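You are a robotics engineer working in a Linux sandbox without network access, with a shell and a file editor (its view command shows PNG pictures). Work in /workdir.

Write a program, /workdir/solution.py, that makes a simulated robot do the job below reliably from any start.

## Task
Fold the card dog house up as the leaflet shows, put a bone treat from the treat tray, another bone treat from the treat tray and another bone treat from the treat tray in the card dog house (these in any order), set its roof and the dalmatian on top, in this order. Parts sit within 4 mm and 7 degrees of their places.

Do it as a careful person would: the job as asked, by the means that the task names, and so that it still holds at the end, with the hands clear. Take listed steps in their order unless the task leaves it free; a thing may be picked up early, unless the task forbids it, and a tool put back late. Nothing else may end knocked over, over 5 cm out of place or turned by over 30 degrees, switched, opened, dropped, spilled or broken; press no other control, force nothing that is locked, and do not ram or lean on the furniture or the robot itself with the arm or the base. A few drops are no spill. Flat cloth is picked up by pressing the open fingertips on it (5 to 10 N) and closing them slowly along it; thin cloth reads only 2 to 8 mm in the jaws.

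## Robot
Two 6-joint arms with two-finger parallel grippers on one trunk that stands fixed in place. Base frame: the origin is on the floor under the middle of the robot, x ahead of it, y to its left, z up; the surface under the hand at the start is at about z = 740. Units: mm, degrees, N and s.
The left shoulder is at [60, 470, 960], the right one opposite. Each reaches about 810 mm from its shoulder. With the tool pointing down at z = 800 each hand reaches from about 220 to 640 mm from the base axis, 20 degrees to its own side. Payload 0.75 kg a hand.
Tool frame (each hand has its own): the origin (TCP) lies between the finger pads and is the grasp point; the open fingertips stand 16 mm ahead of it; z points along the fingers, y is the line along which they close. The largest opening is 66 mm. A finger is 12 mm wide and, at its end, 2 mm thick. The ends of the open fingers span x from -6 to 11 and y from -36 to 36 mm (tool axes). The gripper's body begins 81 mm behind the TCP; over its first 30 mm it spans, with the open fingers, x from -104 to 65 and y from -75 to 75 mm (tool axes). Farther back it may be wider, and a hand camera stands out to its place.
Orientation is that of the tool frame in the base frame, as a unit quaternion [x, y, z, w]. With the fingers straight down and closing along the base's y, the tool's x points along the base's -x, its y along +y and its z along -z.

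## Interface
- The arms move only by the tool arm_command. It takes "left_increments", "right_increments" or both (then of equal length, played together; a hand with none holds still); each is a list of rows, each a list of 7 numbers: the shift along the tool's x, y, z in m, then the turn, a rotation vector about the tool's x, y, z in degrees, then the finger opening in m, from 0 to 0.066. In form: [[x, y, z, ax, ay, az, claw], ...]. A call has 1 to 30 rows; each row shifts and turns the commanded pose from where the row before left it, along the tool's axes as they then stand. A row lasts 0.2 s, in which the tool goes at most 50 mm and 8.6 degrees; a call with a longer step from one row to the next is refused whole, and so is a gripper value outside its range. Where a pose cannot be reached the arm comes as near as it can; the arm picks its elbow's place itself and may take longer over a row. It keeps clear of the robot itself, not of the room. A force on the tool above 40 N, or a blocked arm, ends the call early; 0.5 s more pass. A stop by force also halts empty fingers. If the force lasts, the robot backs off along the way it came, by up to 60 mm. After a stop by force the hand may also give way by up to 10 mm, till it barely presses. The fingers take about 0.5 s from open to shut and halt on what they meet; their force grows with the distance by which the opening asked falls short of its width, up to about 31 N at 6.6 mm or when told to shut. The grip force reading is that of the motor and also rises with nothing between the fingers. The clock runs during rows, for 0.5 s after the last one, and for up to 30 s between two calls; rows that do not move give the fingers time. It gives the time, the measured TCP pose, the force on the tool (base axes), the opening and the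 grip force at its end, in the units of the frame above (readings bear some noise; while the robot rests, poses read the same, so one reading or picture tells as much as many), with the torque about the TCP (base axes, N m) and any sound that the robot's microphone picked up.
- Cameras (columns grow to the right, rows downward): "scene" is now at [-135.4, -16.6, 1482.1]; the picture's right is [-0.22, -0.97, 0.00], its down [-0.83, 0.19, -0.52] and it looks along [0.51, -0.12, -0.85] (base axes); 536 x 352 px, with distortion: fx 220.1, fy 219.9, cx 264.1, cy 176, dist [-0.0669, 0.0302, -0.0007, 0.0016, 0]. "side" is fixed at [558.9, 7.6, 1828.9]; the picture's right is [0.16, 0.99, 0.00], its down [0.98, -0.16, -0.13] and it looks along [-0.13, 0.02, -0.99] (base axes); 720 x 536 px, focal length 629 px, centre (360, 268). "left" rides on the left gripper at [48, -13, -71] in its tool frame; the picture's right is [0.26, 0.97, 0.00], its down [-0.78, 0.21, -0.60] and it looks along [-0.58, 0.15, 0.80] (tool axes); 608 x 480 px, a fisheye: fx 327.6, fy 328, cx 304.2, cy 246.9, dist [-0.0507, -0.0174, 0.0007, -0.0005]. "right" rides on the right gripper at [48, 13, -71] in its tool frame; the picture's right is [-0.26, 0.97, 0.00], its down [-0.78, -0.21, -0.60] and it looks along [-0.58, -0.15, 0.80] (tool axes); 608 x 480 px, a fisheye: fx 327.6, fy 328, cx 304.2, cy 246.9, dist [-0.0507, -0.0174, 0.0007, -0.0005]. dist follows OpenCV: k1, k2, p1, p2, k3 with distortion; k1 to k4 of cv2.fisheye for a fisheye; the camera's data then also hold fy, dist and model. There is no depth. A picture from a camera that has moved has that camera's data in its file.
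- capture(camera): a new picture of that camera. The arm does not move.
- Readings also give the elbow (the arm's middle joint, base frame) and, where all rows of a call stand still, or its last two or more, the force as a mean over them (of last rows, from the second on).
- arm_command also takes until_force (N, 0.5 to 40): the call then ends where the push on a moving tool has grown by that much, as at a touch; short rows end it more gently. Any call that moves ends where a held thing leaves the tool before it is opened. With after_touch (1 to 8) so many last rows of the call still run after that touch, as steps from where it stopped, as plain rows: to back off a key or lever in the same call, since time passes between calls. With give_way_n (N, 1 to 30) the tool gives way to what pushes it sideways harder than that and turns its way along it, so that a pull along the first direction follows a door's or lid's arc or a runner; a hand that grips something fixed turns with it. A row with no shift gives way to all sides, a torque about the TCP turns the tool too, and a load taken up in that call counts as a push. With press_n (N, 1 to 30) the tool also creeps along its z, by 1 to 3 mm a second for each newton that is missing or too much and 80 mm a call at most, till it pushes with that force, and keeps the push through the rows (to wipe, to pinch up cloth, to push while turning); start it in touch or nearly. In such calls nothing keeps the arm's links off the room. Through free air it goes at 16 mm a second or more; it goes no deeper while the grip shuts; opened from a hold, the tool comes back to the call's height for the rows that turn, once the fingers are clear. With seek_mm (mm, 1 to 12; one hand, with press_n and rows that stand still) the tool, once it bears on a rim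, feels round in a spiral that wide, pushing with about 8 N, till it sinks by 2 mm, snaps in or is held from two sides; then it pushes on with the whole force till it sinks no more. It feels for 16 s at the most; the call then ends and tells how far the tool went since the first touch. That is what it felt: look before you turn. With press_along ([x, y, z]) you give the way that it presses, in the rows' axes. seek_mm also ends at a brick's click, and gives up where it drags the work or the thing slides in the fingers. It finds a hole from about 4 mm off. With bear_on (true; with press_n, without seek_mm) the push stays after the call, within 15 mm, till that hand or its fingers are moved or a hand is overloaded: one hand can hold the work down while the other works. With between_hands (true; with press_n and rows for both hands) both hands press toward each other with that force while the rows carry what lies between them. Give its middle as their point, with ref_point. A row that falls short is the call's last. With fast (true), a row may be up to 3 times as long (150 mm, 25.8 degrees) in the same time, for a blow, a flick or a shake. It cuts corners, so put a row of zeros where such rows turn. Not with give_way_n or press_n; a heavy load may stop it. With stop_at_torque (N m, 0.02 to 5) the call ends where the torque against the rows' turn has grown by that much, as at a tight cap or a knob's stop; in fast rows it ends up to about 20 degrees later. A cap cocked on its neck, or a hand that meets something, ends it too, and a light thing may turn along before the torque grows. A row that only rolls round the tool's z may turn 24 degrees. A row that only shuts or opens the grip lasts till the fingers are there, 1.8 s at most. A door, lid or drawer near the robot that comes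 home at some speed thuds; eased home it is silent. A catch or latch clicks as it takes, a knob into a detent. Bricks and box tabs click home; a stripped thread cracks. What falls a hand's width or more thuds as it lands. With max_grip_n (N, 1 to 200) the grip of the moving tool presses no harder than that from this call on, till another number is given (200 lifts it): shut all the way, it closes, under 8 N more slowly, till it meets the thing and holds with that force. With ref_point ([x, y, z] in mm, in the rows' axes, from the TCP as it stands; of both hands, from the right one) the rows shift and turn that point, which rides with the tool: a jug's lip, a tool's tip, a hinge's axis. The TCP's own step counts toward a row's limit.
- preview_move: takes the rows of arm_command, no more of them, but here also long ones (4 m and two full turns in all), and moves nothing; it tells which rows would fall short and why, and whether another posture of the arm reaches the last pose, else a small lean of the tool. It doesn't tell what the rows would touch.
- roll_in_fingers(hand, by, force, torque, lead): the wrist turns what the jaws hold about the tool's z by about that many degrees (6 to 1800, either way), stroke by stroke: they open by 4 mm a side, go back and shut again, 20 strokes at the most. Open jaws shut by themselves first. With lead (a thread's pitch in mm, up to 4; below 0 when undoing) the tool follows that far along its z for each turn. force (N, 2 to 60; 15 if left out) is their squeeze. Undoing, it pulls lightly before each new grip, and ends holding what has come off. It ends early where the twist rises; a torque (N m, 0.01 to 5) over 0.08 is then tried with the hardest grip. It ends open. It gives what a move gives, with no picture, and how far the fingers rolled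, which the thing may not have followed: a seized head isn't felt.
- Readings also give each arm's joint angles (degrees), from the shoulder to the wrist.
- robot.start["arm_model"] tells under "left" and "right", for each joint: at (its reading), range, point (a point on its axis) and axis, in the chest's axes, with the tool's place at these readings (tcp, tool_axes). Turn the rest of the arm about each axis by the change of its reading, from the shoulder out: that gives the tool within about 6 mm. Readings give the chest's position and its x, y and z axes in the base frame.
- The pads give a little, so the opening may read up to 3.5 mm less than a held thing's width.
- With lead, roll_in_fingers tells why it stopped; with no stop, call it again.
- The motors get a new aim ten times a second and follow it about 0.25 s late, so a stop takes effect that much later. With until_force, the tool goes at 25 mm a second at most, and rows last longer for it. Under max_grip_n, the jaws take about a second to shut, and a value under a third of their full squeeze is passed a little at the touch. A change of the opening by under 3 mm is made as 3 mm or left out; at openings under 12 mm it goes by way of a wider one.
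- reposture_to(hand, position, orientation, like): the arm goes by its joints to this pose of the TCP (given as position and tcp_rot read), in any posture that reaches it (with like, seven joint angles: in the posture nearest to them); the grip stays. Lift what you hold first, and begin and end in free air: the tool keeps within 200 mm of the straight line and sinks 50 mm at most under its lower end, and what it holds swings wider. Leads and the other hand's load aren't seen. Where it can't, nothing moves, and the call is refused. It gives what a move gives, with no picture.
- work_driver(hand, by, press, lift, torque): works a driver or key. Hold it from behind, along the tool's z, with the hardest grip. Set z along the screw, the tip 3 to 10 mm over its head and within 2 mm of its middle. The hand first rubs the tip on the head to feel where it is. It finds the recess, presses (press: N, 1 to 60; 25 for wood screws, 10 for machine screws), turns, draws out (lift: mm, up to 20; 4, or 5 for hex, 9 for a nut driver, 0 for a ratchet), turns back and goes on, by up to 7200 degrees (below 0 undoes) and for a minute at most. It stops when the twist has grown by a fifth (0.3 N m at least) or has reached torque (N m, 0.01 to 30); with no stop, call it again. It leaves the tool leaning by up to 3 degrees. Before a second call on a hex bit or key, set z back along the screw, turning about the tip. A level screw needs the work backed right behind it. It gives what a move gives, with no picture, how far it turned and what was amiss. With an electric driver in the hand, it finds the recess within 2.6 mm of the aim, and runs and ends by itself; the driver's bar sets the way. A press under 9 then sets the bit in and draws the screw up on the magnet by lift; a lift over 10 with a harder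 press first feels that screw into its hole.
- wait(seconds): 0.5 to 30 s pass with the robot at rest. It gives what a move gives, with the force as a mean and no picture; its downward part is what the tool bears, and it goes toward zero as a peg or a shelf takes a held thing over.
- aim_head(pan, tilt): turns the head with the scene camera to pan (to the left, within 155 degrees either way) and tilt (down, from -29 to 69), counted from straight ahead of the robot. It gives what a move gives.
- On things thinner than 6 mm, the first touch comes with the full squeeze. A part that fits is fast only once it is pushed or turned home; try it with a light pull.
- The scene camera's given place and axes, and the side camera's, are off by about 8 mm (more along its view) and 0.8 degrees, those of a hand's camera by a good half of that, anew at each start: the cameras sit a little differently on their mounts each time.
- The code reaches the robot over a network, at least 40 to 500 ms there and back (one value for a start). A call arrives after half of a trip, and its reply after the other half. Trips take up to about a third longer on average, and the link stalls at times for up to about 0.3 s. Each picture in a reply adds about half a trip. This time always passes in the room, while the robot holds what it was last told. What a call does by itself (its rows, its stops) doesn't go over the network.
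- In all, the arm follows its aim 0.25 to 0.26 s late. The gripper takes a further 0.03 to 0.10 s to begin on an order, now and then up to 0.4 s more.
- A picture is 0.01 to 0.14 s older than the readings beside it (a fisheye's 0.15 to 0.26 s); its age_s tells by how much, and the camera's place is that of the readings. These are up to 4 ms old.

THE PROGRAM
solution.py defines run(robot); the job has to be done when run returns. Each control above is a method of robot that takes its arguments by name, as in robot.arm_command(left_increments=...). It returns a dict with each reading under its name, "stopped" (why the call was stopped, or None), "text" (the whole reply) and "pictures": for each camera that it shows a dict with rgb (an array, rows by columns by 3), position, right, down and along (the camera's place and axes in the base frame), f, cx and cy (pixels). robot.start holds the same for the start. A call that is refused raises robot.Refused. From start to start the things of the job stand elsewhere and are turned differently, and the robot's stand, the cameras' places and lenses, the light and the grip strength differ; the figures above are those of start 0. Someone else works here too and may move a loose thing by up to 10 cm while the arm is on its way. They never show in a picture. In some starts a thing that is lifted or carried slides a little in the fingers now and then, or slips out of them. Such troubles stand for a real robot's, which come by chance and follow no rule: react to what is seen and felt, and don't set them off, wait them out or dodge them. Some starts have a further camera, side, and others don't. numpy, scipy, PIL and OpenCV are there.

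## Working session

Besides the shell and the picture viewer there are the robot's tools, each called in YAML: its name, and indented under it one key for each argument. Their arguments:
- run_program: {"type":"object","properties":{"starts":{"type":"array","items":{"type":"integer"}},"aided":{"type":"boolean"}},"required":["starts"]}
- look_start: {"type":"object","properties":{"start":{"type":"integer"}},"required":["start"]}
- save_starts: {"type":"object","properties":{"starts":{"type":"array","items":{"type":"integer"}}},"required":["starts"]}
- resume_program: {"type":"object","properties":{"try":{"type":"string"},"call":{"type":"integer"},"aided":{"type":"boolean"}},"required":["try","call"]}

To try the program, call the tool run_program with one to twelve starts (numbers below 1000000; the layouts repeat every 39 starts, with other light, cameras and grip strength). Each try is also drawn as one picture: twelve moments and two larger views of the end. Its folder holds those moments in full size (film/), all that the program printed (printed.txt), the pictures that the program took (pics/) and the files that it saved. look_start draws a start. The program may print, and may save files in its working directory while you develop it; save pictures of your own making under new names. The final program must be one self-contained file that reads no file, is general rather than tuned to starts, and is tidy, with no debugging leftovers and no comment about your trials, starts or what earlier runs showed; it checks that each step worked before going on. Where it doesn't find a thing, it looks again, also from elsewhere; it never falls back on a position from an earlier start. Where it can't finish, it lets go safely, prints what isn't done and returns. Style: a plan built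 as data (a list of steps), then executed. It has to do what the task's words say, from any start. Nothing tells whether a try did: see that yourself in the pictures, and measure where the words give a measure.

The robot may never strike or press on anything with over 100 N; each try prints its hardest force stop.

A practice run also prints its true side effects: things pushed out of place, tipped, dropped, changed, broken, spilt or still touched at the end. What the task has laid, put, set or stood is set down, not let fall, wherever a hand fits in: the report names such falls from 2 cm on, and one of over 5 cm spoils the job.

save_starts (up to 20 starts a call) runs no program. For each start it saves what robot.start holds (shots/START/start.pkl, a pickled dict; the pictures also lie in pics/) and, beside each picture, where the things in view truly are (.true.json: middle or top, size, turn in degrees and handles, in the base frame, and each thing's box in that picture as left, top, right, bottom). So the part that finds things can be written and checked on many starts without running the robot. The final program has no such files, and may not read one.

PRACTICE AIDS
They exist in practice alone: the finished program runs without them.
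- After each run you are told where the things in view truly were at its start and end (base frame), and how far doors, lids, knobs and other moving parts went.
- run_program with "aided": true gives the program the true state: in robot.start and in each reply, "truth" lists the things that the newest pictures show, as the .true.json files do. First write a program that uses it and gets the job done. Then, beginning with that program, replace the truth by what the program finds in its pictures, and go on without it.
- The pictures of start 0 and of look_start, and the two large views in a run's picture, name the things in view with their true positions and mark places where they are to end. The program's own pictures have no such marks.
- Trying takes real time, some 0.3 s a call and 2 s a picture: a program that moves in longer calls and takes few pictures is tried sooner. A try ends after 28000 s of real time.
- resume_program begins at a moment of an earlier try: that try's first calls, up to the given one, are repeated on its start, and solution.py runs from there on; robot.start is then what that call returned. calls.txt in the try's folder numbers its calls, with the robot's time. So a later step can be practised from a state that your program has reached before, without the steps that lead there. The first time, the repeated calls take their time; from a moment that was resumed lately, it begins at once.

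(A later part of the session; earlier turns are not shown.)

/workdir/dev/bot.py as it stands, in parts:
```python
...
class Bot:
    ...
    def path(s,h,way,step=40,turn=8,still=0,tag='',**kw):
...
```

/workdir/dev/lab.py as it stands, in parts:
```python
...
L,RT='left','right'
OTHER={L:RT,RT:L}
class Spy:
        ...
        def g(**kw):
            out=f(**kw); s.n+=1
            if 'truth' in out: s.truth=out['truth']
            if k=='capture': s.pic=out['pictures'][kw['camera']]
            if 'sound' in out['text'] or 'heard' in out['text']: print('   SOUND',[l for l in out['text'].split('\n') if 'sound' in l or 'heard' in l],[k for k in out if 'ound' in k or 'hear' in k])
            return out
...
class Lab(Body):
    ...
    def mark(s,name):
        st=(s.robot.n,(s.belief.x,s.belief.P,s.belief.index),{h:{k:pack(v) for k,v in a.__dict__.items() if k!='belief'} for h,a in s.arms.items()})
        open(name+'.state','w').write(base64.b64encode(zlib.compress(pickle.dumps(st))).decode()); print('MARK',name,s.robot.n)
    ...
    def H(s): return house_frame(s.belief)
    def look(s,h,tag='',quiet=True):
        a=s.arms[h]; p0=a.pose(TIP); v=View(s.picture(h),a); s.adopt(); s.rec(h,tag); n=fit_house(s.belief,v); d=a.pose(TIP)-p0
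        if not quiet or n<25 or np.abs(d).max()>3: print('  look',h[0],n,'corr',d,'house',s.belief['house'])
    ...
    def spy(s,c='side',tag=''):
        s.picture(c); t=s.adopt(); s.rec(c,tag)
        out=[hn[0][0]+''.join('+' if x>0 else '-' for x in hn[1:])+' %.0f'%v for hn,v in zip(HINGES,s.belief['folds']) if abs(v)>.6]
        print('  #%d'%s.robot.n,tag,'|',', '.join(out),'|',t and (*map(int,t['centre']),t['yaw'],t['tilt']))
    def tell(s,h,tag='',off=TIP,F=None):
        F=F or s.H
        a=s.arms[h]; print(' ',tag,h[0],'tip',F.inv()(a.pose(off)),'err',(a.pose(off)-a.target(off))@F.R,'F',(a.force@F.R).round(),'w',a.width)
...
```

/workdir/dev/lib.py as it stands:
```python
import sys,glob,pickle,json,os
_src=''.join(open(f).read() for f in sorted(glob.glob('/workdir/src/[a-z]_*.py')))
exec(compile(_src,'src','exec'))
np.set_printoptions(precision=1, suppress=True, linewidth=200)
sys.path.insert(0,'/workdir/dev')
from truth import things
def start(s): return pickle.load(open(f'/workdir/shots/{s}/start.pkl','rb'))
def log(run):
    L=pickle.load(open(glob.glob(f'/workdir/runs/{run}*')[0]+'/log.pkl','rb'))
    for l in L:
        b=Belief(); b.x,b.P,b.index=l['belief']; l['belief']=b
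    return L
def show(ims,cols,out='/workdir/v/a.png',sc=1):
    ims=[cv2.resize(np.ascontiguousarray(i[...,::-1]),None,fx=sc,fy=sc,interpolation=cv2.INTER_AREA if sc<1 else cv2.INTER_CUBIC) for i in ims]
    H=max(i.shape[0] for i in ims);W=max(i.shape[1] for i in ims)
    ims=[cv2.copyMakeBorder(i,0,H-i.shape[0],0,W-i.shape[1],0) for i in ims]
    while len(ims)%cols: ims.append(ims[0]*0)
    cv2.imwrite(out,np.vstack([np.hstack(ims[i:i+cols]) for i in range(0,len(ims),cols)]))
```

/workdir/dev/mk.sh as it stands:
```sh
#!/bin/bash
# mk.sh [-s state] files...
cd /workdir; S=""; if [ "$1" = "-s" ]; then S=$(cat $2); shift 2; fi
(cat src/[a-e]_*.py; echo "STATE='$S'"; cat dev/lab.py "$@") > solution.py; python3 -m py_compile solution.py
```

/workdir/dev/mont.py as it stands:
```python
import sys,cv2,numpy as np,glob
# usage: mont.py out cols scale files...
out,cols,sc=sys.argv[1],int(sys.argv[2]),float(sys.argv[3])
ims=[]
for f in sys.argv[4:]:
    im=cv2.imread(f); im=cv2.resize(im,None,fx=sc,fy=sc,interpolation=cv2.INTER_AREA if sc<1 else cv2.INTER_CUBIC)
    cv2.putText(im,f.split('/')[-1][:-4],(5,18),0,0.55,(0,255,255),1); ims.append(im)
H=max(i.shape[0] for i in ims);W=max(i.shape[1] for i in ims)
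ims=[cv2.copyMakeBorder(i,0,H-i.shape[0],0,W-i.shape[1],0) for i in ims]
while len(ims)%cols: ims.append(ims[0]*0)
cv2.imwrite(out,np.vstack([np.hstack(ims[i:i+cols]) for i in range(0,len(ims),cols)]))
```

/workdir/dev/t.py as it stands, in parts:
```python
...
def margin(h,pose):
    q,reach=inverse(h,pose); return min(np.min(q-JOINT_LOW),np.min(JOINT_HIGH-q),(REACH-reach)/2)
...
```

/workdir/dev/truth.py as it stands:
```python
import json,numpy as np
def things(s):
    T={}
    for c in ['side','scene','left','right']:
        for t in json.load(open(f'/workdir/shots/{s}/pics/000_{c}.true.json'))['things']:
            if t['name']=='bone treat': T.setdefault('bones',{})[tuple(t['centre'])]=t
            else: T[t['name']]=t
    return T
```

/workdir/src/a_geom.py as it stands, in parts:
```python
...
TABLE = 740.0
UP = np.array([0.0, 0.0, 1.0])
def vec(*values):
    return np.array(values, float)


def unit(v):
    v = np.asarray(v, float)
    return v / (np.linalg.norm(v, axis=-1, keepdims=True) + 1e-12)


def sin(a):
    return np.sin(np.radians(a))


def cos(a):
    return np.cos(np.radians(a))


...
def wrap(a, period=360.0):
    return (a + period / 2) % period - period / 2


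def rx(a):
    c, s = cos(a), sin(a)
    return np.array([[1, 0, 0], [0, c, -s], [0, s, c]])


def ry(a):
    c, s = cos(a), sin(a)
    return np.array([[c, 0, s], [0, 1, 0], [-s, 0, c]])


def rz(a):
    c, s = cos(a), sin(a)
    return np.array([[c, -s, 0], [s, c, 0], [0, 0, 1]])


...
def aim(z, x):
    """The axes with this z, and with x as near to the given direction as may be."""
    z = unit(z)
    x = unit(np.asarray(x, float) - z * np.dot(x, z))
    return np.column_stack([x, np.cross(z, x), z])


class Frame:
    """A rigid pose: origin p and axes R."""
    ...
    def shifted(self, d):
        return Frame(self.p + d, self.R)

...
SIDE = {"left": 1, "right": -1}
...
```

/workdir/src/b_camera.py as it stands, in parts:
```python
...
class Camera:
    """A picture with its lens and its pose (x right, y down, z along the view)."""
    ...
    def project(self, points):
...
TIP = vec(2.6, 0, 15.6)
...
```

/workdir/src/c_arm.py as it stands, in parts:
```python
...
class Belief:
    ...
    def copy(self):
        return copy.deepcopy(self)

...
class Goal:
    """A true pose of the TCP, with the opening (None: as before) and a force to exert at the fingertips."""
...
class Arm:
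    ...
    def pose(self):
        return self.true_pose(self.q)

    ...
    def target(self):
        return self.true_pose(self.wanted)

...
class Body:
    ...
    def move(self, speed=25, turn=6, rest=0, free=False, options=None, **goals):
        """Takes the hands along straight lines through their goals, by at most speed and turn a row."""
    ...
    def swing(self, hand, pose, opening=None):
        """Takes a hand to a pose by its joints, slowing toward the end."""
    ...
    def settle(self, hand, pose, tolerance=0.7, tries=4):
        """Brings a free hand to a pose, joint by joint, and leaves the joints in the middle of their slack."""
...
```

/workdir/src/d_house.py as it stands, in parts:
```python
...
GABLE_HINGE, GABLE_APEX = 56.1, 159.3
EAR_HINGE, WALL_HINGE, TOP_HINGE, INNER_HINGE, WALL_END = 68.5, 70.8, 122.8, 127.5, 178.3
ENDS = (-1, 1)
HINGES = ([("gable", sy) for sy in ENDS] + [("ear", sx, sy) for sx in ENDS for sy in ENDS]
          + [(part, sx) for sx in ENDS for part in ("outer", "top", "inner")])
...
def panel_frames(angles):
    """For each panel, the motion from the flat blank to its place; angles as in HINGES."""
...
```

```bash
cd /workdir; cp dev/prim.py dev/prim_old.py; cat > dev/prim.py <<'EOF'
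def tipat(p,R,off=TIP): return Frame(np.asarray(p,float)-R@off,R)
TRAVEL=TABLE+150
def above(pose): return pose.shifted(max(TRAVEL-pose(TIP)[2],0)*UP)
def rise(b,h):
    a=b.arms[h]; t=a.target
    if t(TIP)[2]<TRAVEL-5:
        if a.push.any(): b.move(speed=5,**{h:Goal(t.shifted(6*UP))})
        b.move(**{h:above(t)})
def park(b,h):
    rise(b,h); b.swing(h,Frame([330,280*SIDE[h],960],aim(-UP,[-1,0,0])))
def travel(b,h,pose,opening):
    rise(b,h); b.swing(h,above(pose),opening)
def press(b,h,P,opening,force=12):
    """P: tool pose in the house frame"""
    travel(b,h,b.H@P,opening); b.look(h)
    b.move(free=True,**{h:(b.H@P).shifted(16*UP)}); b.look(h)
    b.settle(h,(b.H@P).shifted(5*UP),1.5)
    b.move(rest=1,**{h:Goal(b.H@P,None,-force*UP)}); b.tell(h,'press')
def flap(part,s): return Frame(R=rz({('gable',1):0,('gable',-1):180,('wall',1):-90,('wall',-1):90}[part,s]))
def leaning(t,yaw=0): return rz(yaw)@aim(vec(0,-sin(t),-cos(t)),vec(-1,0,0))
def finger(s,w): return TIP+vec(0,s*w/2,0)
def fold(b,name): return b.belief['folds'][HINGES.index(name)]
def house_at(y): return Frame(vec(y[0],y[1],TABLE+1),rz(y[2]))
def grips(b):
    standing=[s for s in ENDS if fold(b,('gable',s))>60]
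    if standing:
        fr=panel_frames(b.belief['folds'])
        return True,[(fr['gable',s]@Frame(vec(0,s*(GABLE_APEX-14),0),aim([sin(ln),-s*cos(ln),0],[flip,0,0])),abs(ln)) for s in standing for flip in ENDS for ln in (0,-20,20)]
    return False,[(tipat(UP,rz(roll)@ry(180+ln)),abs(ln)) for roll in range(0,360,30) for ln in (0,-15,15,-30,30)]
def shift(b,goal,tol=(10,10,5)):
    goal=np.array(goal,float)
    for _ in range(5):
        y0=b.belief['house'].copy(); d=np.r_[goal[:2]-y0[:2],wrap(goal[2]-y0[2])]
        if np.all(np.abs(d)<tol): return
        pinch,G=grips(b); best=None
        for turn in ([d[2]] if abs(d[2])<150 else [d[2],d[2]-360*np.sign(d[2])]):
            n1,n2=int(np.hypot(*d[:2])/15)+1,int(abs(turn)/10)+1
            way=[y0+[*(k/n1*d[:2]),0] for k in range(n1+1)]+[np.r_[goal[:2],y0[2]+k/n2*turn] for k in range(1,n2+1)]
            for h in SIDE:
                for P,ln in G:
                    m=[]
                    for y in way:
                        v=b.arms[h].margin(house_at(y)@P)
                        if v<3: break
                        m.append(v)
                    if len(m)>1 and b.arms[h].margin(above(house_at(y0)@P))>0:
                        sc=len(m)/len(way)-ln/400+min(min(m),20)/400
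                        if best is None or sc>best[0]: best=(sc,h,P,way[:len(m)])
        _,h,P,way=best; print('  shift',h,'pinch' if pinch else 'drag',way[0],way[-1])
        if b.arms[OTHER[h]].target.p[2]<950: park(b,OTHER[h])
        if pinch:
            travel(b,h,b.H@P,40); b.look(h)
            b.move(free=True,**{h:b.H@P}); b.move(rest=2,**{h:Goal(b.arms[h].target,0)})
            poses=[(house_at(y)@P).shifted(3*UP) for y in way]
            b.move(speed=15,turn=6,rest=1,**{h:poses+[poses[-1].shifted(-3*UP)]})
            b.move(rest=2,**{h:Goal(b.arms[h].target,40)})
        else:
            N=6
            press(b,h,P,66,N)
            b.move(speed=8,turn=5,rest=2,**{h:[Goal(house_at(y)@P,None,-N*UP+.28*N*np.r_[unit(y[:2]-x[:2]),0]) for x,y in zip(way,way[1:])]}); b.tell(h,'dragged',F=house_at(way[-1]))
        park(b,h); b.spy(tag='shifted')
def hold_for_gable(b,s):
    d=vec(-1,0,0); t=20
    press(b,RT,flap('gable',s)@tipat([-100,-22,1],aim(-d*sin(t)-UP*cos(t),d)),10)
def raise_gable(b,s,end=153,secs=14,preload=6):
    h=L; Ff=lambda:b.H@flap('gable',s); F=Ff(); a0=fold(b,('gable',s))
    def goal(a,r=None,out=0,up=0,force=0,down=0):
        r=np.interp(a,[40,75],[96.4,84]) if r is None else r
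        t=np.interp(a,[0,30,70],[5,16,36]); yaw=np.interp(a,[0,40,90],[-34,-28,0]); w=np.interp(a,[100,135],[50,24])
        p=vec(np.interp(a,[60,100],[10,0]),GABLE_HINGE+r*cos(a)+np.interp(a,[40,90],[0,1])*sin(a),r*sin(a)+np.interp(a,[30,90],[-1,1])*abs(cos(a)))
        R=leaning(t,yaw); n=rz(yaw)@vec(0,1,0)
        return Goal(F@tipat(p+out*n+up*UP,R,finger(1,w)),w,F.R@(force*unit(vec(-100,-22,0)-p)-down*UP))
    hold=b.arms[RT]; P=hold.target; N=hold.push[2]*UP
    def both(way,**k): b.move(left=way,right=[Goal(P,None,N-.5*g.push*[1,1,0]) for g in way],**k)
    if a0<15:
        travel(b,h,goal(0,out=12).pose,50); b.look(h); F=Ff()
        b.move(free=True,left=goal(0,out=7,up=16)); b.look(h); F=Ff()
        b.settle(h,goal(0,out=4,up=6).pose)
        b.move(speed=2,rest=1,left=goal(0,out=3,up=-.5,down=3)); b.tell(h,'down',finger(1,50),F)
        both([goal(0,force=preload,down=1)],speed=2,rest=1); b.tell(h,'in',finger(1,50),F)
        both([goal(a,force=preload*np.interp(a,[25,55],[1,0])) for a in np.r_[np.arange(1,6)*.6,np.arange(6,61,6)]],speed=3); b.tell(h,'60',finger(1,50),F); b.spy(h,'lifted')
        a1=60
    else:
        a1=a0-14
        travel(b,h,goal(a1,r=130).pose,50); b.look(h); F=Ff()
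        b.move(free=True,speed=15,left=[goal(a1,r=130),goal(a1,r=90)])
    b.move(speed=6,rest=1,left=[goal(a,r=min(90,np.interp(a,[40,75],[96.4,84]))) for a in np.linspace(a1,end,14)[1:]]); b.tell(h,'end',finger(1,24),F); b.spy(h,'pushed')
    b.robot.wait(seconds=secs)
    b.move(speed=8,left=[goal(a) for a in np.linspace(end,74,8)]+[goal(74,r=125)]); b.spy(h,'back')
    rise(b,h)
EOF
cat > dev/e9.py <<'EOF'
def trial(b):
    park(b,L); park(b,RT); b.spy()
    spot=(390,15); az=105
    first=min(ENDS,key=lambda s:abs(wrap(az-90*s-b.belief['house'][2])))
    for s in (first,-first):
        shift(b,[*spot,az-90*s])
        b.mark('s%d'%(s==first))
        hold_for_gable(b,s)
        for k in range(3):
            raise_gable(b,s)
            if fold(b,('gable',s))>80: break
        else: return
        park(b,L); park(b,RT); b.spy()
    b.mark('g')
EOF
sed -i 's/\[a-e\]_/[a-f]_/' dev/mk.sh; dev/mk.sh dev/prim.py dev/e9.py; python3 -c "
import sys; sys.path.insert(0,'dev')
from truth import things
for k,v in things(6).items():
    if 'house ' not in k or 'roof' in k: print(k, {a:b for a,b in v.items() if a not in('name','box')} if k!='bones' else '')"
```

```text
card dog house {'centre': [345.0, 31.0, 741.0], 'size': [141.0, 112.0, 2.0], 'yaw': 165.0, 'tilt': 0, 'foot_top_z': [740.0, 742.0]}
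bones 
red dog house roof {'centre': [438.0, -321.0, 792.0], 'size': [164.0, 127.0, 88.0], 'yaw': -23.0, 'tilt': 5, 'foot_top_z': [740.0, 844.0]}
stamped dalmatian {'centre': [289.0, -365.0, 804.0], 'size': [70.0, 2.0, 96.0], 'yaw': -99.0, 'tilt': 1, 'foot_top_z': [755.0, 853.0]}
treat tray {'centre': [380.0, 284.0, 746.0], 'size': [130.0, 210.0, 12.0], 'yaw': -107.0, 'tilt': 0, 'foot_top_z': [740.0, 752.0]}
```

run_program:
  starts: [6]
  aided: true

```text
start 6: the program ran to its end; ended at 408 s after 176 calls; force stops 0; side effects: none; picture: runs/018_start6/film.png
truly, at the start (base frame, mm): card dog house middle [345.0, 31.0, 741.0], turned 165.0 degrees; bone treat middle [438.0, 262.0, 753.0], turned -100.0 degrees; card dog house inside top [344.0, 27.0, 742.0], turned 165.0 degrees; bone treat middle [322.0, 306.0, 753.0], turned -114.0 degrees; bone treat middle [380.0, 284.0, 753.0], turned -107.0 degrees; red dog house roof middle [438.0, -321.0, 792.0], turned -23.0 degrees; stamped dalmatian middle [289.0, -365.0, 804.0], turned -99.0 degrees; card dog house back gable middle [319.0, -63.0, 741.0], turned to -0.0 degrees (shut 90.0, open 0.0); treat tray middle [380.0, 284.0, 746.0], turned -107.0 degrees; card dog house left back ear middle [413.0, -71.0, 741.0], turned to 0.0 degrees (shut 90.0, open 0.0); card dog house front gable middle [371.0, 125.0, 741.0], turned to -0.0 degrees (shut 90.0, open 0.0); card dog house right front ear middle [277.0, 134.0, 741.0], turned to 0.0 degrees (shut 90.0, open 0.0); card dog house right back ear middle [234.0, -22.0, 741.0], turned to 0.0 degrees (shut 90.0, open 0.0); card dog house left front ear middle [456.0, 84.0, 741.0], turned to -0.0 degrees (shut 90.0, open 0.0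); card dog house left outer wall middle [439.0, 5.0, 741.0], turned to 0.0 degrees (shut 90.0, open 0.0); card dog house left wall top middle [466.0, -2.0, 741.0], turned to -0.0 degrees (shut 90.0, open 0.0)
truly, at the end (base frame, mm): card dog house middle [387.0, 13.0, 741.0], turned 14.0 degrees; bone treat middle [438.0, 262.0, 753.0], turned -100.0 degrees; card dog house inside top [387.0, 17.0, 742.0], turned 14.0 degrees; bone treat middle [322.0, 306.0, 753.0], turned -114.0 degrees; bone treat middle [380.0, 284.0, 753.0], turned -107.0 degrees; red dog house roof middle [438.0, -321.0, 792.0], turned -23.0 degrees; stamped dalmatian middle [289.0, -365.0, 804.0], turned -99.0 degrees; treat tray middle [380.0, 284.0, 746.0], turned -107.0 degrees; roof holder middle [366.0, -377.0, 754.0], turned -99.0 degrees; card dog house back gable middle [374.0, 67.0, 783.0], turned to 91.2 degrees (shut 90.0, open 0.0); card dog house left front ear middle [313.0, -69.0, 765.0], turned to -12.8 degrees (shut 90.0, open 0.0); card dog house right back ear middle [462.0, 95.0, 766.0], turned to -13.3 degrees (shut 90.0, open 0.0); card dog house left back ear middle [283.0, 50.0, 766.0], turned to -13.3 degrees (shut 90.0, open 0.0); card dog house front gable middle [401.0, -41.0, 783.0], turned to 90.4 degrees (shut 90.0, open 0.0); card dog house left wall top middle [266.0, -18.0, 741.0], turned to 0.5 degrees (shut 90.0, open 0.0); card dog house left inner wall middle [239.0, -24.0, 741.0], turned to 0.2 degrees (shut 90.0, open 0.0)
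truly, parts that move: card dog house back gable turns from 90 (shut) to 0 (open) degrees: -0 at the start, -0 to 152.7 on the way, 91.2 at the end; card dog house left back ear turns from 90 (shut) to 0 (open) degrees: 0 at the start, -27.5 to 1.3 on the way, -13.3 at the end; card dog house front gable turns from 90 (shut) to 0 (open) degrees: -0 at the start, -0 to 152 on the way, 90.4 at the end; card dog house right front ear turns from 90 (shut) to 0 (open) degrees: 0 at the start, -27 to 1.2 on the way, -12.8 at the end; card dog house right back ear turns from 90 (shut) to 0 (open) degrees: 0 at the start, -27.5 to 1.4 on the way, -13.3 at the end; card dog house left front ear turns from 90 (shut) to 0 (open) degrees: -0 at the start, -27 to -0 on the way, -12.8 at the end; card dog house left outer wall turns from 90 (shut) to 0 (open) degrees: 0 at the start, 0 to 3 on the way, -0 at the end; card dog house left wall top turns from 90 (shut) to 0 (open) degrees: -0 at the start, -0 to 0.5 on the way, 0.5 at the end
 [ 1. -2.  0.] w 65.9
  #64 shifted |  | (394, 7, 741, 175.0, 0)
MARK s1 64
  press r tip [102.1  22.8   1.9] err [2.1 0.7 1. ] F [ 0.  8. 22.] w 9.2
  down l tip [ 10.1 155.8  -1. ] err [-1.6  0.8  0.5] F [-3.  3. 11.] w 50.0
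  in l tip [  6.9 150.    0.8] err [-3.1 -2.5  1.8] F [ 5. 13. -2.] w 52.5
  60 l tip [ 9.8 99.4 77.8] err [-0.2 -1.7  0.4] F [ 5. -3. -2.] w 50.0
  #86 lifted | g- 19, e+- 1, e++ 1 | (392, 1, 741, 173.0, 0)
  end l tip [ -0.5 -18.9  37. ] err [-0.5 -0.6 -2. ] F [-4.  4.  2.] w 24.1
  #88 pushed | g- 19, e+- 1, e++ 1 | (392, 1, 741, 173.0, 0)
  #91 back | g- 19, e+- 1, e++ 1 | (392, 1, 741, 173.0, 0)
  end l tip [  1.8 -17.2  43.6] err [1.8 1.  4.6] F [-6.  6.  6.] w 24.1
  #98 pushed | g- 150, e-- -16, e+- -17, e++ 1 | (392, 0, 741, 173.0, 0)
  #101 back | g- 91, e-- -13, e+- -13, e++ 1 | (392, 0, 741, 172.0, 0)
  #107  | g- 91, e-- -13, e+- -13, e++ 1 | (391, 0, 741, 173.0, 0)
  shift left pinch [391.   0. 173.] [390.   15.  336.5]
  #117 shifted | g- 91, e-- -13, e-+ 1, e+- -13, e++ 1, o- 1 | (392, 15, 741, -24.0, 0)
  shift right pinch [392.  15. -24.] [390.  15.  15.]
  #126 shifted | g- 90, e-- -13, e-+ 1, e+- -13, e++ 1, o- 1 | (388, 14, 741, 15.0, 0)
MARK s0 126
  press r tip [-99.9 -23.5   1.7] err [ 0.1 -1.4  0.7] F [-1. -3. 20.] w 10.0
  down l tip [ 12.5 156.1  -0.5] err [0.9 1.1 1. ] F [-2.  5. 10.] w 50.3
  in l tip [  8.2 150.7  -0.3] err [-1.8 -1.9  0.7] F [ 3. 16.  8.] w 52.5
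  60 l tip [ 10.2 100.8  75.7] err [ 0.2 -0.3 -1.6] F [ 3. -4. -2.] w 50.0
  #146 lifted | g- 90, g+ 5, e-- -13, e-+ 1, e+- -13, e++ 1 | (389, 15, 741, 15.0, 0)
  end l tip [  1.8 -17.6  38.8] err [ 1.8  0.7 -0.2] F [-1.  4.  2.] w 24.1
  #148 pushed | g- 90, g+ 5, e-- -13, e-+ 1, e+- -13, e++ 1 | (389, 16, 741, 15.0, 0)
  #151 back | g- 90, g+ 5, e-- -13, e-+ 1, e+- -13, e++ 1 | (389, 16, 741, 15.0, 0)
  down l tip [ 12.1 155.1  -0.8] err [0.4 0.1 0.8] F [-2.  3.  9.] w 50.0
  in l tip [  7.9 150.7  -0.3] err [-2.1 -1.8  0.7] F [ 5. 15.  7.] w 52.5
  60 l tip [  8.6 103.6  74.6] err [-1.4  2.5 -2.7] F [ 3. -4. -2.] w 50.0
  #165 lifted | g- 90, g+ 59, e-- -13, e+- -13, e++ 1 | (389, 17, 741, 15.0, 0)
  end l tip [  1.5 -18.1  41.5] err [1.5 0.1 2.5] F [-3. 10.  7.] w 23.7
  #167 pushed | g- 90, g+ 151, e-- -13, e-+ -19, e+- -13, e++ -18 | (390, 15, 741, 14.0, 0)
  #170 back | g- 90, g+ 91, e-- -13, e-+ -13, e+- -13, e++ -13 | (390, 15, 741, 14.0, 0)
  #176  | g- 90, g+ 91, e-- -13, e-+ -13, e+- -13, e++ -13 | (387, 13, 741, 14.0, 0)
MARK g 176
```

```bash
cd /workdir; head -30 runs/018_start6/printed.txt; python3 dev/mont.py v/a.png 3 0.62 runs/018_start6/pics/{086,088,101,146,165,167}_left.png
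```

```text
  #3  |  | (345, 31, 741, 165.0, 0)
  shift left drag [345.  31. 165.] [390.  15. 195.]
  press l tip [ 0.4 -0.9  1.7] err [ 0.4 -0.8  0.7] F [ 3. -1. 11.] w 65.9
  dragged l tip [-2.4 -3.7  1.9] err [-2.4 -3.7  0.9] F [-3.  5.  5.] w 65.9
  #17 shifted |  | (388, 12, 741, 165.0, 0)
  shift left drag [388.  12. 165.] [390.  15. 195.]
  press l tip [-1.3  0.8  1.6] err [-1.3  0.8  0.6] F [-1.  2. 13.] w 65.9
  dragged l tip [-1.9 -3.4  1.9] err [-1.9 -3.4  0.9] F [-1.  3.  1.] w 65.9
  #28 shifted |  | (391, 13, 741, 166.0, 0)
  shift left drag [391.  13. 166.] [390.  15. 195.]
  press l tip [ 0.2 -0.4  1.2] err [ 0.2 -0.4  0.2] F [ 0. -1. 15.] w 65.9
  dragged l tip [-2.7 -3.   1.7] err [-2.7 -3.   0.7] F [-2.  3.  5.] w 65.9
  #39 shifted |  | (395, 7, 741, 170.0, 0)
  shift left drag [395.   7. 170.] [390.  15. 195.]
  press l tip [ 1.  -1.3  1.4] err [ 0.9 -1.3  0.4] F [-2.  2. 13.] w 65.9
  dragged l tip [-1.4 -3.7  1.3] err [-1.4 -3.6  0.3] F [-3.  5.  5.] w 65.9
  #53 shifted |  | (394, 11, 741, 172.0, 0)
  shift left drag [394.  11. 172.] [390.  15. 195.]
  press l tip [-0.7 -1.3  1.5] err [-0.7 -1.2  0.5] F [ 7. -6. 11.] w 65.9
  dragged l tip [-2.5 -2.4  1.9] err [-2.6 -2.3  0.9] F [ 1. -2.  0.] w 65.9
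  #64 shifted |  | (394, 7, 741, 175.0, 0)
MARK s1 64
  press r tip [102.1  22.8   1.9] err [2.1 0.7 1. ] F [ 0.  8. 22.] w 9.2
  down l tip [ 10.1 155.8  -1. ] err [-1.6  0.8  0.5] F [-3.  3. 11.] w 50.0
  in l tip [  6.9 150.    0.8] err [-3.1 -2.5  1.8] F [ 5. 13. -2.] w 52.5
  60 l tip [ 9.8 99.4 77.8] err [-0.2 -1.7  0.4] F [ 5. -3. -2.] w 50.0
  #86 lifted | g- 19, e+- 1, e++ 1 | (392, 1, 741, 173.0, 0)
  end l tip [ -0.5 -18.9  37. ] err [-0.5 -0.6 -2. ] F [-4.  4.  2.] w 24.1
  #88 pushed | g- 19, e+- 1, e++ 1 | (392, 1, 741, 173.0, 0)
  #91 back | g- 19, e+- 1, e++ 1 | (392, 1, 741, 173.0, 0)[ WARN:0@0.010] global loadsave.cpp:275 findDecoder imread_('runs/018_start6/pics/086_left.png'): can't open/read file: check file path/integrity
Traceback (most recent call last):
  File "/workdir/dev/mont.py", line 6, in <module>
    im=cv2.imread(f); im=cv2.resize(im,None,fx=sc,fy=sc,interpolation=cv2.INTER_AREA if sc<1 else cv2.INTER_CUBIC)
                         ~~~~~~~~~~^^^^^^^^^^^^^^^^^^^^^^^^^^^^^^^^^^^^^^^^^^^^^^^^^^^^^^^^^^^^^^^^^^^^^^^^^^^^^^^
cv2.error: OpenCV(4.12.0) /io/opencv/modules/imgproc/src/resize.cpp:4208: error: (-215:Assertion failed) !ssize.empty() in function 'resize'
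```

View /workdir/v/a.png

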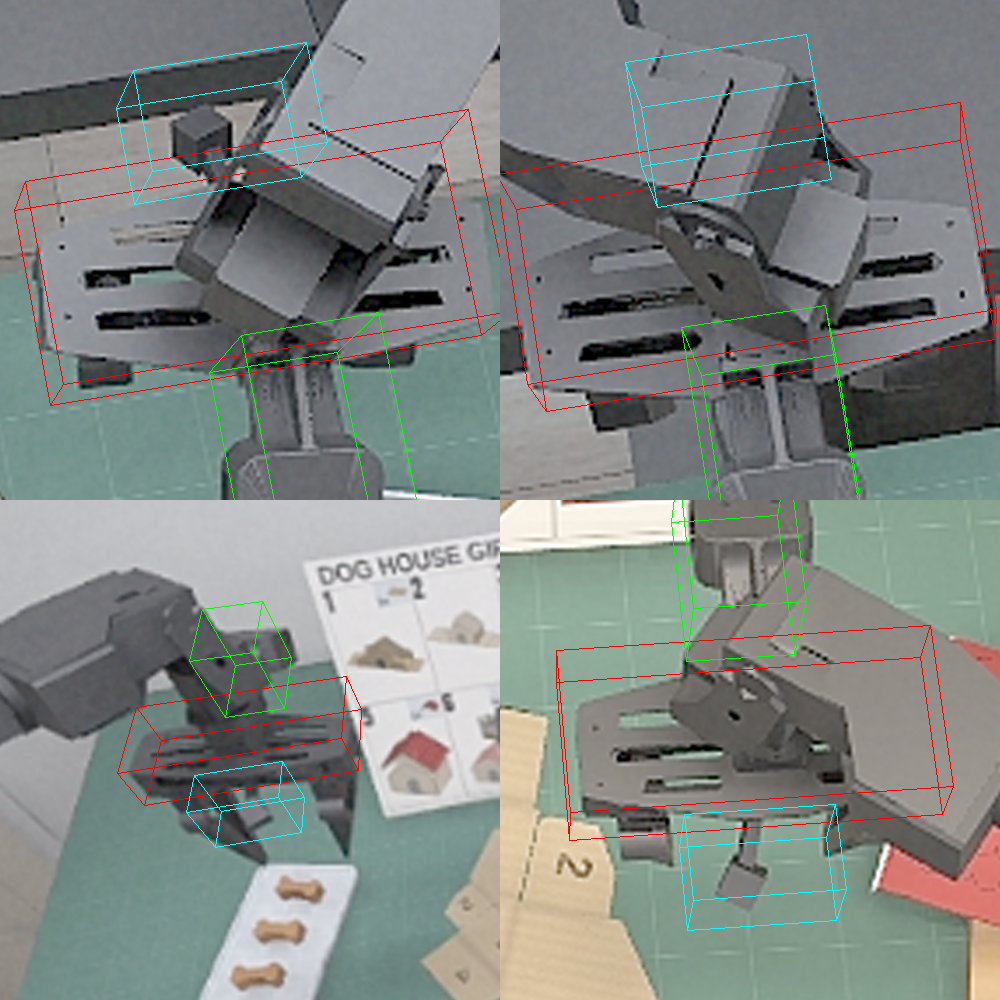

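```bash
cd /workdir; cat > dev/sh.py <<'EOF'
from lib import *
# sh.py RUN cols scale n...
L={l['n']:l for l in log(sys.argv[1])}
if len(sys.argv)<3: print([(n,l['cam'][0],l['tag']) for n,l in L.items()]); sys.exit()
ims=[]
for n in sys.argv[4:]:
    l=L[int(n)]; im=l['pic']['rgb'].copy()
    if l['cam']=='side':
        c=Camera(l['pic']); u=c.project(vec(*l['belief']['house'][:2],770)).astype(int)
        im=cv2.resize(cv2.copyMakeBorder(im,200,200,200,200,0)[u[1]+80:u[1]+320,u[0]+48:u[0]+352],None,fx=2,fy=2,interpolation=cv2.INTER_CUBIC)
    cv2.putText(im,n+' '+l['tag'],(5,22),0,0.8,(255,255,0),2); ims.append(im)
show(ims,int(sys.argv[2]),sc=float(sys.argv[3]))
EOF
cd dev; python3 sh.py 018 3 0.6 86 88 101 146 165 167
```

```text
(no output)
```

View /workdir/v/a.png

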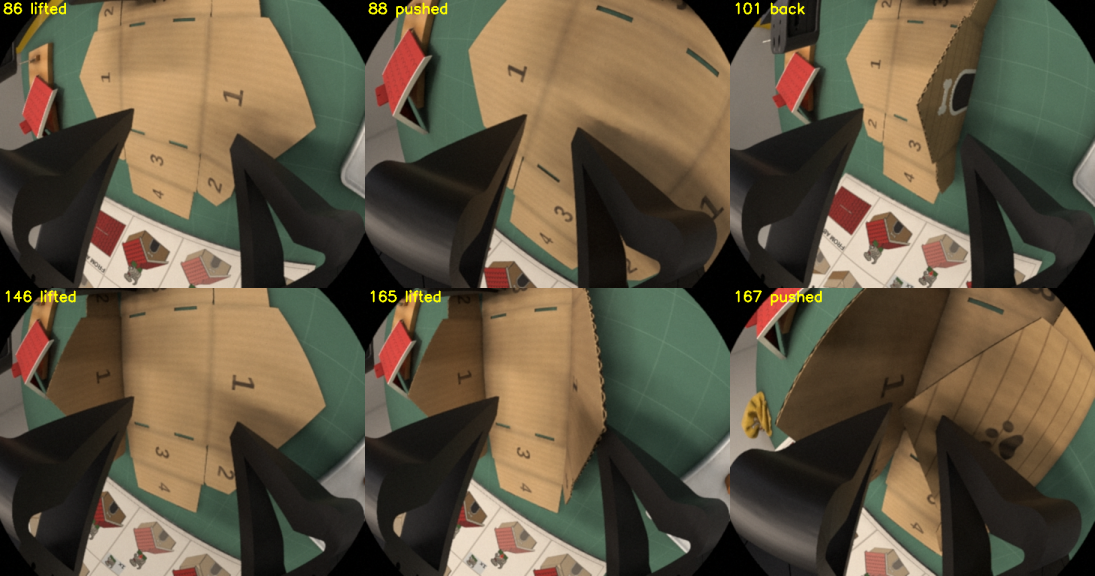

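```bash
cd /workdir; cat >> dev/prim.py <<'EOF'
def side_R(b,Fl,t):
    R=leaning(t)
    return R if (b.H.R@Fl.R@R)[0,0]<0 else R@rz(180)
def hold_wall(b,s):
    Fl=flap('wall',s); press(b,RT,Fl@tipat([0,100,1],side_R(b,Fl,12)),0)
def fold_ear(b,s,e,gap=24,secs=10):
    h=L; Ff=lambda:b.H@flap('wall',s); F=Ff(); R=aim(vec(0,-sin(15),-cos(15)),vec(0,-1,0))
    def goal(a,w=60,rho=38,z=25):
        p=vec(e*GABLE_HINGE,EAR_HINGE,z)+rho*vec(-e*sin(a),cos(a),0)+np.interp(a,[0,45,90,120,150],[9.5,9,6,5,3.5])*vec(e*cos(a),sin(a),0)
        if w is None: w=57.3-e*p[0]
        return Goal(F@tipat(p+[e*w/2,0,0],R),w)
    travel(b,h,goal(-35,30).pose,30); b.look(h); F=Ff()
    b.move(free=True,left=goal(-35,30))
    way=[goal(a,np.interp(a,[-32,30,100],[30,30,50])) for a in np.arange(-25,106,10)]
    b.move(speed=4,left=way[:8]); b.spy(h,'45'); b.move(speed=4,left=way[8:]); b.spy(h,'105')
    way2=[goal(a,None) for a in (115,125,135,143)]+[Goal(F@tipat([e*(57.3-gap/2),35.3,25],R),gap)]
    b.move(speed=4,rest=2,left=way2); b.tell(h,'ear',F=F); b.spy(h,'ear in')
    b.robot.wait(seconds=secs)
    back=(way+way2)[-2:8:-1]
    b.move(speed=6,left=back+[Goal(back[-1].pose.shifted(F.R@vec(0,15,0)))])
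    rise(b,h); b.spy(h,'ear back')
EOF
cat > dev/e10.py <<'EOF'
def trial(b):
    shift(b,[390,15,90])
    b.mark('t')
    hold_wall(b,-1)
    for e in ENDS: fold_ear(b,1,e)
    b.mark('e')
EOF
dev/mk.sh -s runs/018_start6/g.state dev/prim.py dev/e10.py
```

```text
(no output)
```

resume_program:
  try: "018_start6"
  call: 176
  aided: true

```text
start 6: the program ran to its end; ended at 509 s after 42 calls; force stops 0; side effects: kennel left side is still touched; picture: runs/019_start6/film.png
truly, at the start (base frame, mm): card dog house middle [345.0, 31.0, 741.0], turned 165.0 degrees; bone treat middle [438.0, 262.0, 753.0], turned -100.0 degrees; card dog house inside top [344.0, 27.0, 742.0], turned 165.0 degrees; bone treat middle [322.0, 306.0, 753.0], turned -114.0 degrees; bone treat middle [380.0, 284.0, 753.0], turned -107.0 degrees; red dog house roof middle [438.0, -321.0, 792.0], turned -23.0 degrees; stamped dalmatian middle [289.0, -365.0, 804.0], turned -99.0 degrees; card dog house back gable middle [319.0, -63.0, 741.0], turned to -0.0 degrees (shut 90.0, open 0.0); treat tray middle [380.0, 284.0, 746.0], turned -107.0 degrees; card dog house left back ear middle [413.0, -71.0, 741.0], turned to 0.0 degrees (shut 90.0, open 0.0); card dog house front gable middle [371.0, 125.0, 741.0], turned to -0.0 degrees (shut 90.0, open 0.0); card dog house right front ear middle [277.0, 134.0, 741.0], turned to 0.0 degrees (shut 90.0, open 0.0); card dog house right back ear middle [234.0, -22.0, 741.0], turned to 0.0 degrees (shut 90.0, open 0.0); card dog house left front ear middle [456.0, 84.0, 741.0], turned to -0.0 degrees (shut 90.0, open 0.0); card dog house left outer wall middle [439.0, 5.0, 741.0], turned to 0.0 degrees (shut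 90.0, open 0.0); card dog house left wall top middle [466.0, -2.0, 741.0], turned to -0.0 degrees (shut 90.0, open 0.0)
truly, at the end (base frame, mm): card dog house middle [397.0, 16.0, 741.0], turned 87.0 degrees; bone treat middle [438.0, 262.0, 753.0], turned -100.0 degrees; card dog house inside top [393.0, 16.0, 742.0], turned 87.0 degrees; bone treat middle [322.0, 306.0, 753.0], turned -114.0 degrees; bone treat middle [380.0, 284.0, 753.0], turned -107.0 degrees; red dog house roof middle [438.0, -321.0, 792.0], turned -23.0 degrees; stamped dalmatian middle [289.0, -365.0, 804.0], turned -99.0 degrees; card dog house left outer wall middle [392.0, -81.0, 741.0], turned to 0.3 degrees (shut 90.0, open 0.0); card dog house left wall top middle [390.0, -109.0, 741.0], turned to 0.5 degrees (shut 90.0, open 0.0); card dog house left inner wall middle [389.0, -137.0, 741.0], turned to 0.2 degrees (shut 90.0, open 0.0); card dog house left front ear middle [453.0, -80.0, 765.0], turned to -12.8 degrees (shut 90.0, open 0.0); card dog house left back ear middle [331.0, -73.0, 765.0], turned to -13.3 degrees (shut 90.0, open 0.0); card dog house front gable middle [452.0, 13.0, 783.0], turned to 90.9 degrees (shut 90.0, open 0.0); card dog house back gable middle [342.0, 18.0, 783.0], turned to 91.1 degrees (shut 90.0, open 0.0); card dog house right front ear middle [456.0, 105.0, 766.0], turned to 2.5 degrees (shut 90.0, open 0.0); card dog house right wall top middle [403.0, 141.0, 741.0], turned to 1.3 degrees (shut 90.0, open 0.0)
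truly, parts that move: card dog house back gable turns from 90 (shut) to 0 (open) degrees: -0 at the start, -0 to 152.7 on the way, 91.1 at the end; card dog house left back ear turns from 90 (shut) to 0 (open) degrees: 0 at the start, -27.5 to 1.3 on the way, -13.3 at the end; card dog house front gable turns from 90 (shut) to 0 (open) degrees: -0 at the start, -0 to 152 on the way, 90.9 at the end; card dog house right front ear turns from 90 (shut) to 0 (open) degrees: 0 at the start, -27 to 15.7 on the way, 2.5 at the end; card dog house right back ear turns from 90 (shut) to 0 (open) degrees: 0 at the start, -27.5 to 13.1 on the way, 1.7 at the end; card dog house left front ear turns from 90 (shut) to 0 (open) degrees: -0 at the start, -27 to -0 on the way, -12.8 at the end; card dog house left outer wall turns from 90 (shut) to 0 (open) degrees: 0 at the start, 0 to 3 on the way, 0.3 at the end; card dog house left wall top turns from 90 (shut) to 0 (open) degrees: -0 at the start, -0 to 0.5 on the way, 0.5 at the end
  shift left pinch [387.  13.  14.] [390.  15.  90.]
  #185 shifted | g- 90, g+ 91, e-- -13, e-+ -13, e+- -13, e++ -13 | (390, 18, 741, 90.0, 0)
MARK t 185
  press r tip [-102.3    0.5    0.8] err [-2.3  0.5 -0.2] F [ 1. -1. 21.] w 0.0
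  #197 45 | g- 90, g+ 91, e-- -13, e-+ -13, e+- -13, e++ 13, o- 2, o+ -7, t+ 3, i+ 2 | (390, 18, 743, 90.0, 2)
  #199 105 | g- 90, g+ 131, e-- -13, e-+ -13, e+- -13, e++ 1, t+ 1, i+ 2 | (401, 15, 741, 85.0, 0)
  ear l tip [-44.   37.   27.2] err [1.4 1.7 2.2] F [-4.  4.  1.] w 23.7
  #201 ear in | g- 90, g+ 115, e-- -13, e-+ -13, e+- -13, e++ 1, t+ 1, i+ 2 | (401, 15, 741, 85.0, 0)
  #205 ear back | g- 90, g+ 91, e-- -13, e-+ -13, e+- -13, e++ 2, t+ 1, i+ 2 | (401, 15, 741, 85.0, 0)
  #210 45 | g- 90, g+ 91, e-- -13, e-+ -13, e+- 16, e++ 2, o- 2, o+ -5, t+ 1, i+ 1 | (401, 15, 743, 85.0, 2)
  #212 105 | g- 133, g+ 91, e-- -13, e-+ -13, e+- 10, e++ 2, o- 2, o+ -7, t+ 3, i+ 1 | (400, 15, 743, 85.0, 2)
  ear l tip [48.3 38.8 24.8] err [ 3.   3.5 -0.2] F [-5.  6.  2.] w 24.4
  #214 ear in | g- 133, g+ 91, e-- -13, e-+ -13, e+- -1, e++ 2, t+ 1, i+ 1 | (400, 15, 741, 85.0, 0)
  #218 ear back | g- 91, g+ 91, e-- -13, e-+ -13, e+- 2, e++ 2, t+ 1, i+ 1 | (397, 16, 741, 87.0, 0)
MARK e 218
```

```bash
cd /workdir; cat >> dev/prim.py <<'EOF'
def hold_gable(b,s,sy,force=10,flip=-1):
    """right hand pinches gable sy on the side away from wall s"""
    h=RT
    def P(): return b.H@panel_frames(b.belief['folds'])['gable',sy]@Frame(vec(-s*38,sy*(GABLE_HINGE+68),0),aim([s*sin(30),-sy*cos(30),0],[-flip*s,0,0]))
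    travel(b,h,P(),36); b.look(h)
    b.move(free=True,right=P().shifted(35*UP)); b.look(h)
    b.move(free=True,right=P()); b.settle(h,P(),1.2)
    b.move(rest=3,right=Goal(P(),0))
    b.move(rest=1,right=Goal(P(),0,-force*UP)); b.tell(h,'pinched')
def let_go(b,h,w=36):
    t=b.arms[h].target
    b.move(rest=1,**{h:Goal(t)}); b.move(rest=2,**{h:Goal(t,w)}); rise(b,h)
def fold_ear(b,s,sy,end=143,secs=10):
    h=L; e=-s*sy; Ff=lambda:b.H@flap('wall',s); F=Ff(); R=aim(vec(0,-sin(25),-cos(25)),vec(0,-1,0))
    def goal(a,rho=36):
        p=vec(e*GABLE_HINGE,EAR_HINGE-7,22)+rho*vec(-e*sin(a),cos(a),0)+12*vec(e*cos(a),sin(a),0)
        return Goal(F@tipat(p,R),0)
    a0=fold(b,('ear',s,sy))-20
    travel(b,h,goal(a0).pose,0); b.look(h); F=Ff()
    b.move(free=True,left=goal(a0))
    way=[goal(a) for a in np.linspace(a0,end,18)]
    b.move(speed=5,left=way[:9]); b.spy(h,'half')
    b.move(speed=5,rest=1,left=way[9:]); b.tell(h,'ear',F=F); b.spy(h,'ear in')
    b.robot.wait(seconds=secs)
    b.move(speed=6,left=[goal(a) for a in np.linspace(end,62,9)])
    rise(b,h); b.spy(h,'ear back')
def fold_wall(b,s,x=0,preload=6,stop=None):
    h=L; Ff=lambda:b.H@flap('wall',s); F=Ff(); R0=side_R(b,flap('wall',s),0); o=int(np.sign(R0[1,1]))
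    def goal(a,be,rho,t,w,which=1,out=0,up=0,force=0,down=0,lift=None):
        f=a+be; n=vec(0,sin(f),-cos(f)); d=vec(0,cos(f),sin(f))
        fold_=vec(x,WALL_HINGE,0)+52*vec(0,cos(a),sin(a))+4.7*vec(0,cos(a+be/2),sin(a+be/2))
        p=fold_+rho*d+(np.interp(f,[30,90],[1,2.5]))*n+vec(0,out,up)
        return Goal(F@tipat(p,rx(-t)@R0,finger(o*which,w)),w,F.R@(-force*d-down*UP))
    hold=b.arms[RT]; P=hold.target; N=hold.push[2]*UP
    def both(way,**k): b.move(left=way,right=[Goal(P,None,N-.5*g.push*[1,1,0]) for g in way],**k)
    r=WALL_END-INNER_HINGE
    for k in range(4):
        travel(b,h,goal(0,0,r,5,44,out=12).pose,44); b.look(h); F=Ff()
        b.move(free=True,left=goal(0,0,r,5,44,out=7,up=16)); b.look(h); F=Ff()
        b.settle(h,goal(0,0,r,5,44,out=4,up=6).pose)
        b.move(speed=2,rest=1,left=goal(0,0,r,5,44,out=3,up=-.5,down=3)); b.tell(h,'down',finger(o,44),F)
        both([goal(0,0,r,5,44,force=preload,down=1)],speed=2,rest=1); b.tell(h,'in',finger(o,44),F)
        both([goal(0,be,r,np.interp(be,[0,40],[5,16]),44,force=preload*np.interp(be,[20,45],[1,.2])) for be in np.r_[np.arange(1,6)*1.2,np.arange(10,46,5)]],speed=2.5)
        b.tell(h,'45',finger(o,44),F); b.spy(h,'lifted')
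        if fold(b,('inner',s))+fold(b,('top',s))>30: break
    else: return
    b.mark('l')
    both([goal(a,be,rho,t,44) for a,be,rho,t in ((4,50,45,24),(10,54,38,32),(18,57,32,36),(28,60,28,36))],speed=4); b.spy(h,'under')
    b.move(speed=5,left=[goal(a,np.interp(a,[28,86],[60,78]),28,36,np.interp(a,[50,86],[44,20])) for a in np.linspace(28,86,9)]); b.tell(h,'up',finger(o,20),F); b.spy(h,'up')
    b.move(speed=4,turn=4,left=[goal(87,np.interp(k,[0,1],[78,84]),28,36*(1-k),0,0) for k in np.linspace(0,1,8)]); b.spy(h,'upright')
    b.move(speed=4,left=[goal(88,84,28,0,w,-1) for w in np.linspace(4,52,9)]); b.spy(h,'open')
    b.move(speed=4,left=[goal(90,be,28,0,52,-1) for be in np.linspace(84,118,6)]); b.spy(h,'down')
    def grip(z,w): return Goal(F@tipat([x,WALL_HINGE+1.5,z],R0,finger(o,w)),w)
    b.move(speed=4,left=[grip(39,w) for w in np.linspace(52,31,6)]); b.spy(h,'straddle')
    b.move(speed=4,left=[grip(z,w) for z,w in ((30,31),(22,28),(17,22),(15,16))]); b.tell(h,'near',F=F); b.spy(h,'near')
    b.mark('n')
    for w in (12,8,4,0):
        b.move(speed=3,rest=3,left=grip(15,max(w,0)) if w>6 else Goal(grip(15,7).pose,w)); b.tell(h,'shut',F=F); print(b.reply['text'][-200:] if 'lick' in b.reply['text'] else ''); b.spy(h,'shut')
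    b.move(speed=3,rest=3,left=Goal(b.arms[h].target,24)); b.spy(h,'opened')
EOF
cat > dev/e10.py <<'EOF'
def trial(b):
    for sy in ENDS:
        hold_gable(b,1,sy); b.spy(tag='held')
        fold_ear(b,1,sy)
        if sy<0: let_go(b,RT)
    b.mark('e')
    fold_wall(b,1,x=-15)
EOF
dev/mk.sh -s runs/019_start6/t.state dev/prim.py dev/e10.py; tail -3 runs/019_start6/calls.txt | cut -c1-150
```

```text
216 506.2 s arm_command
217 508.0 s arm_command
218 508.4 s capture
```

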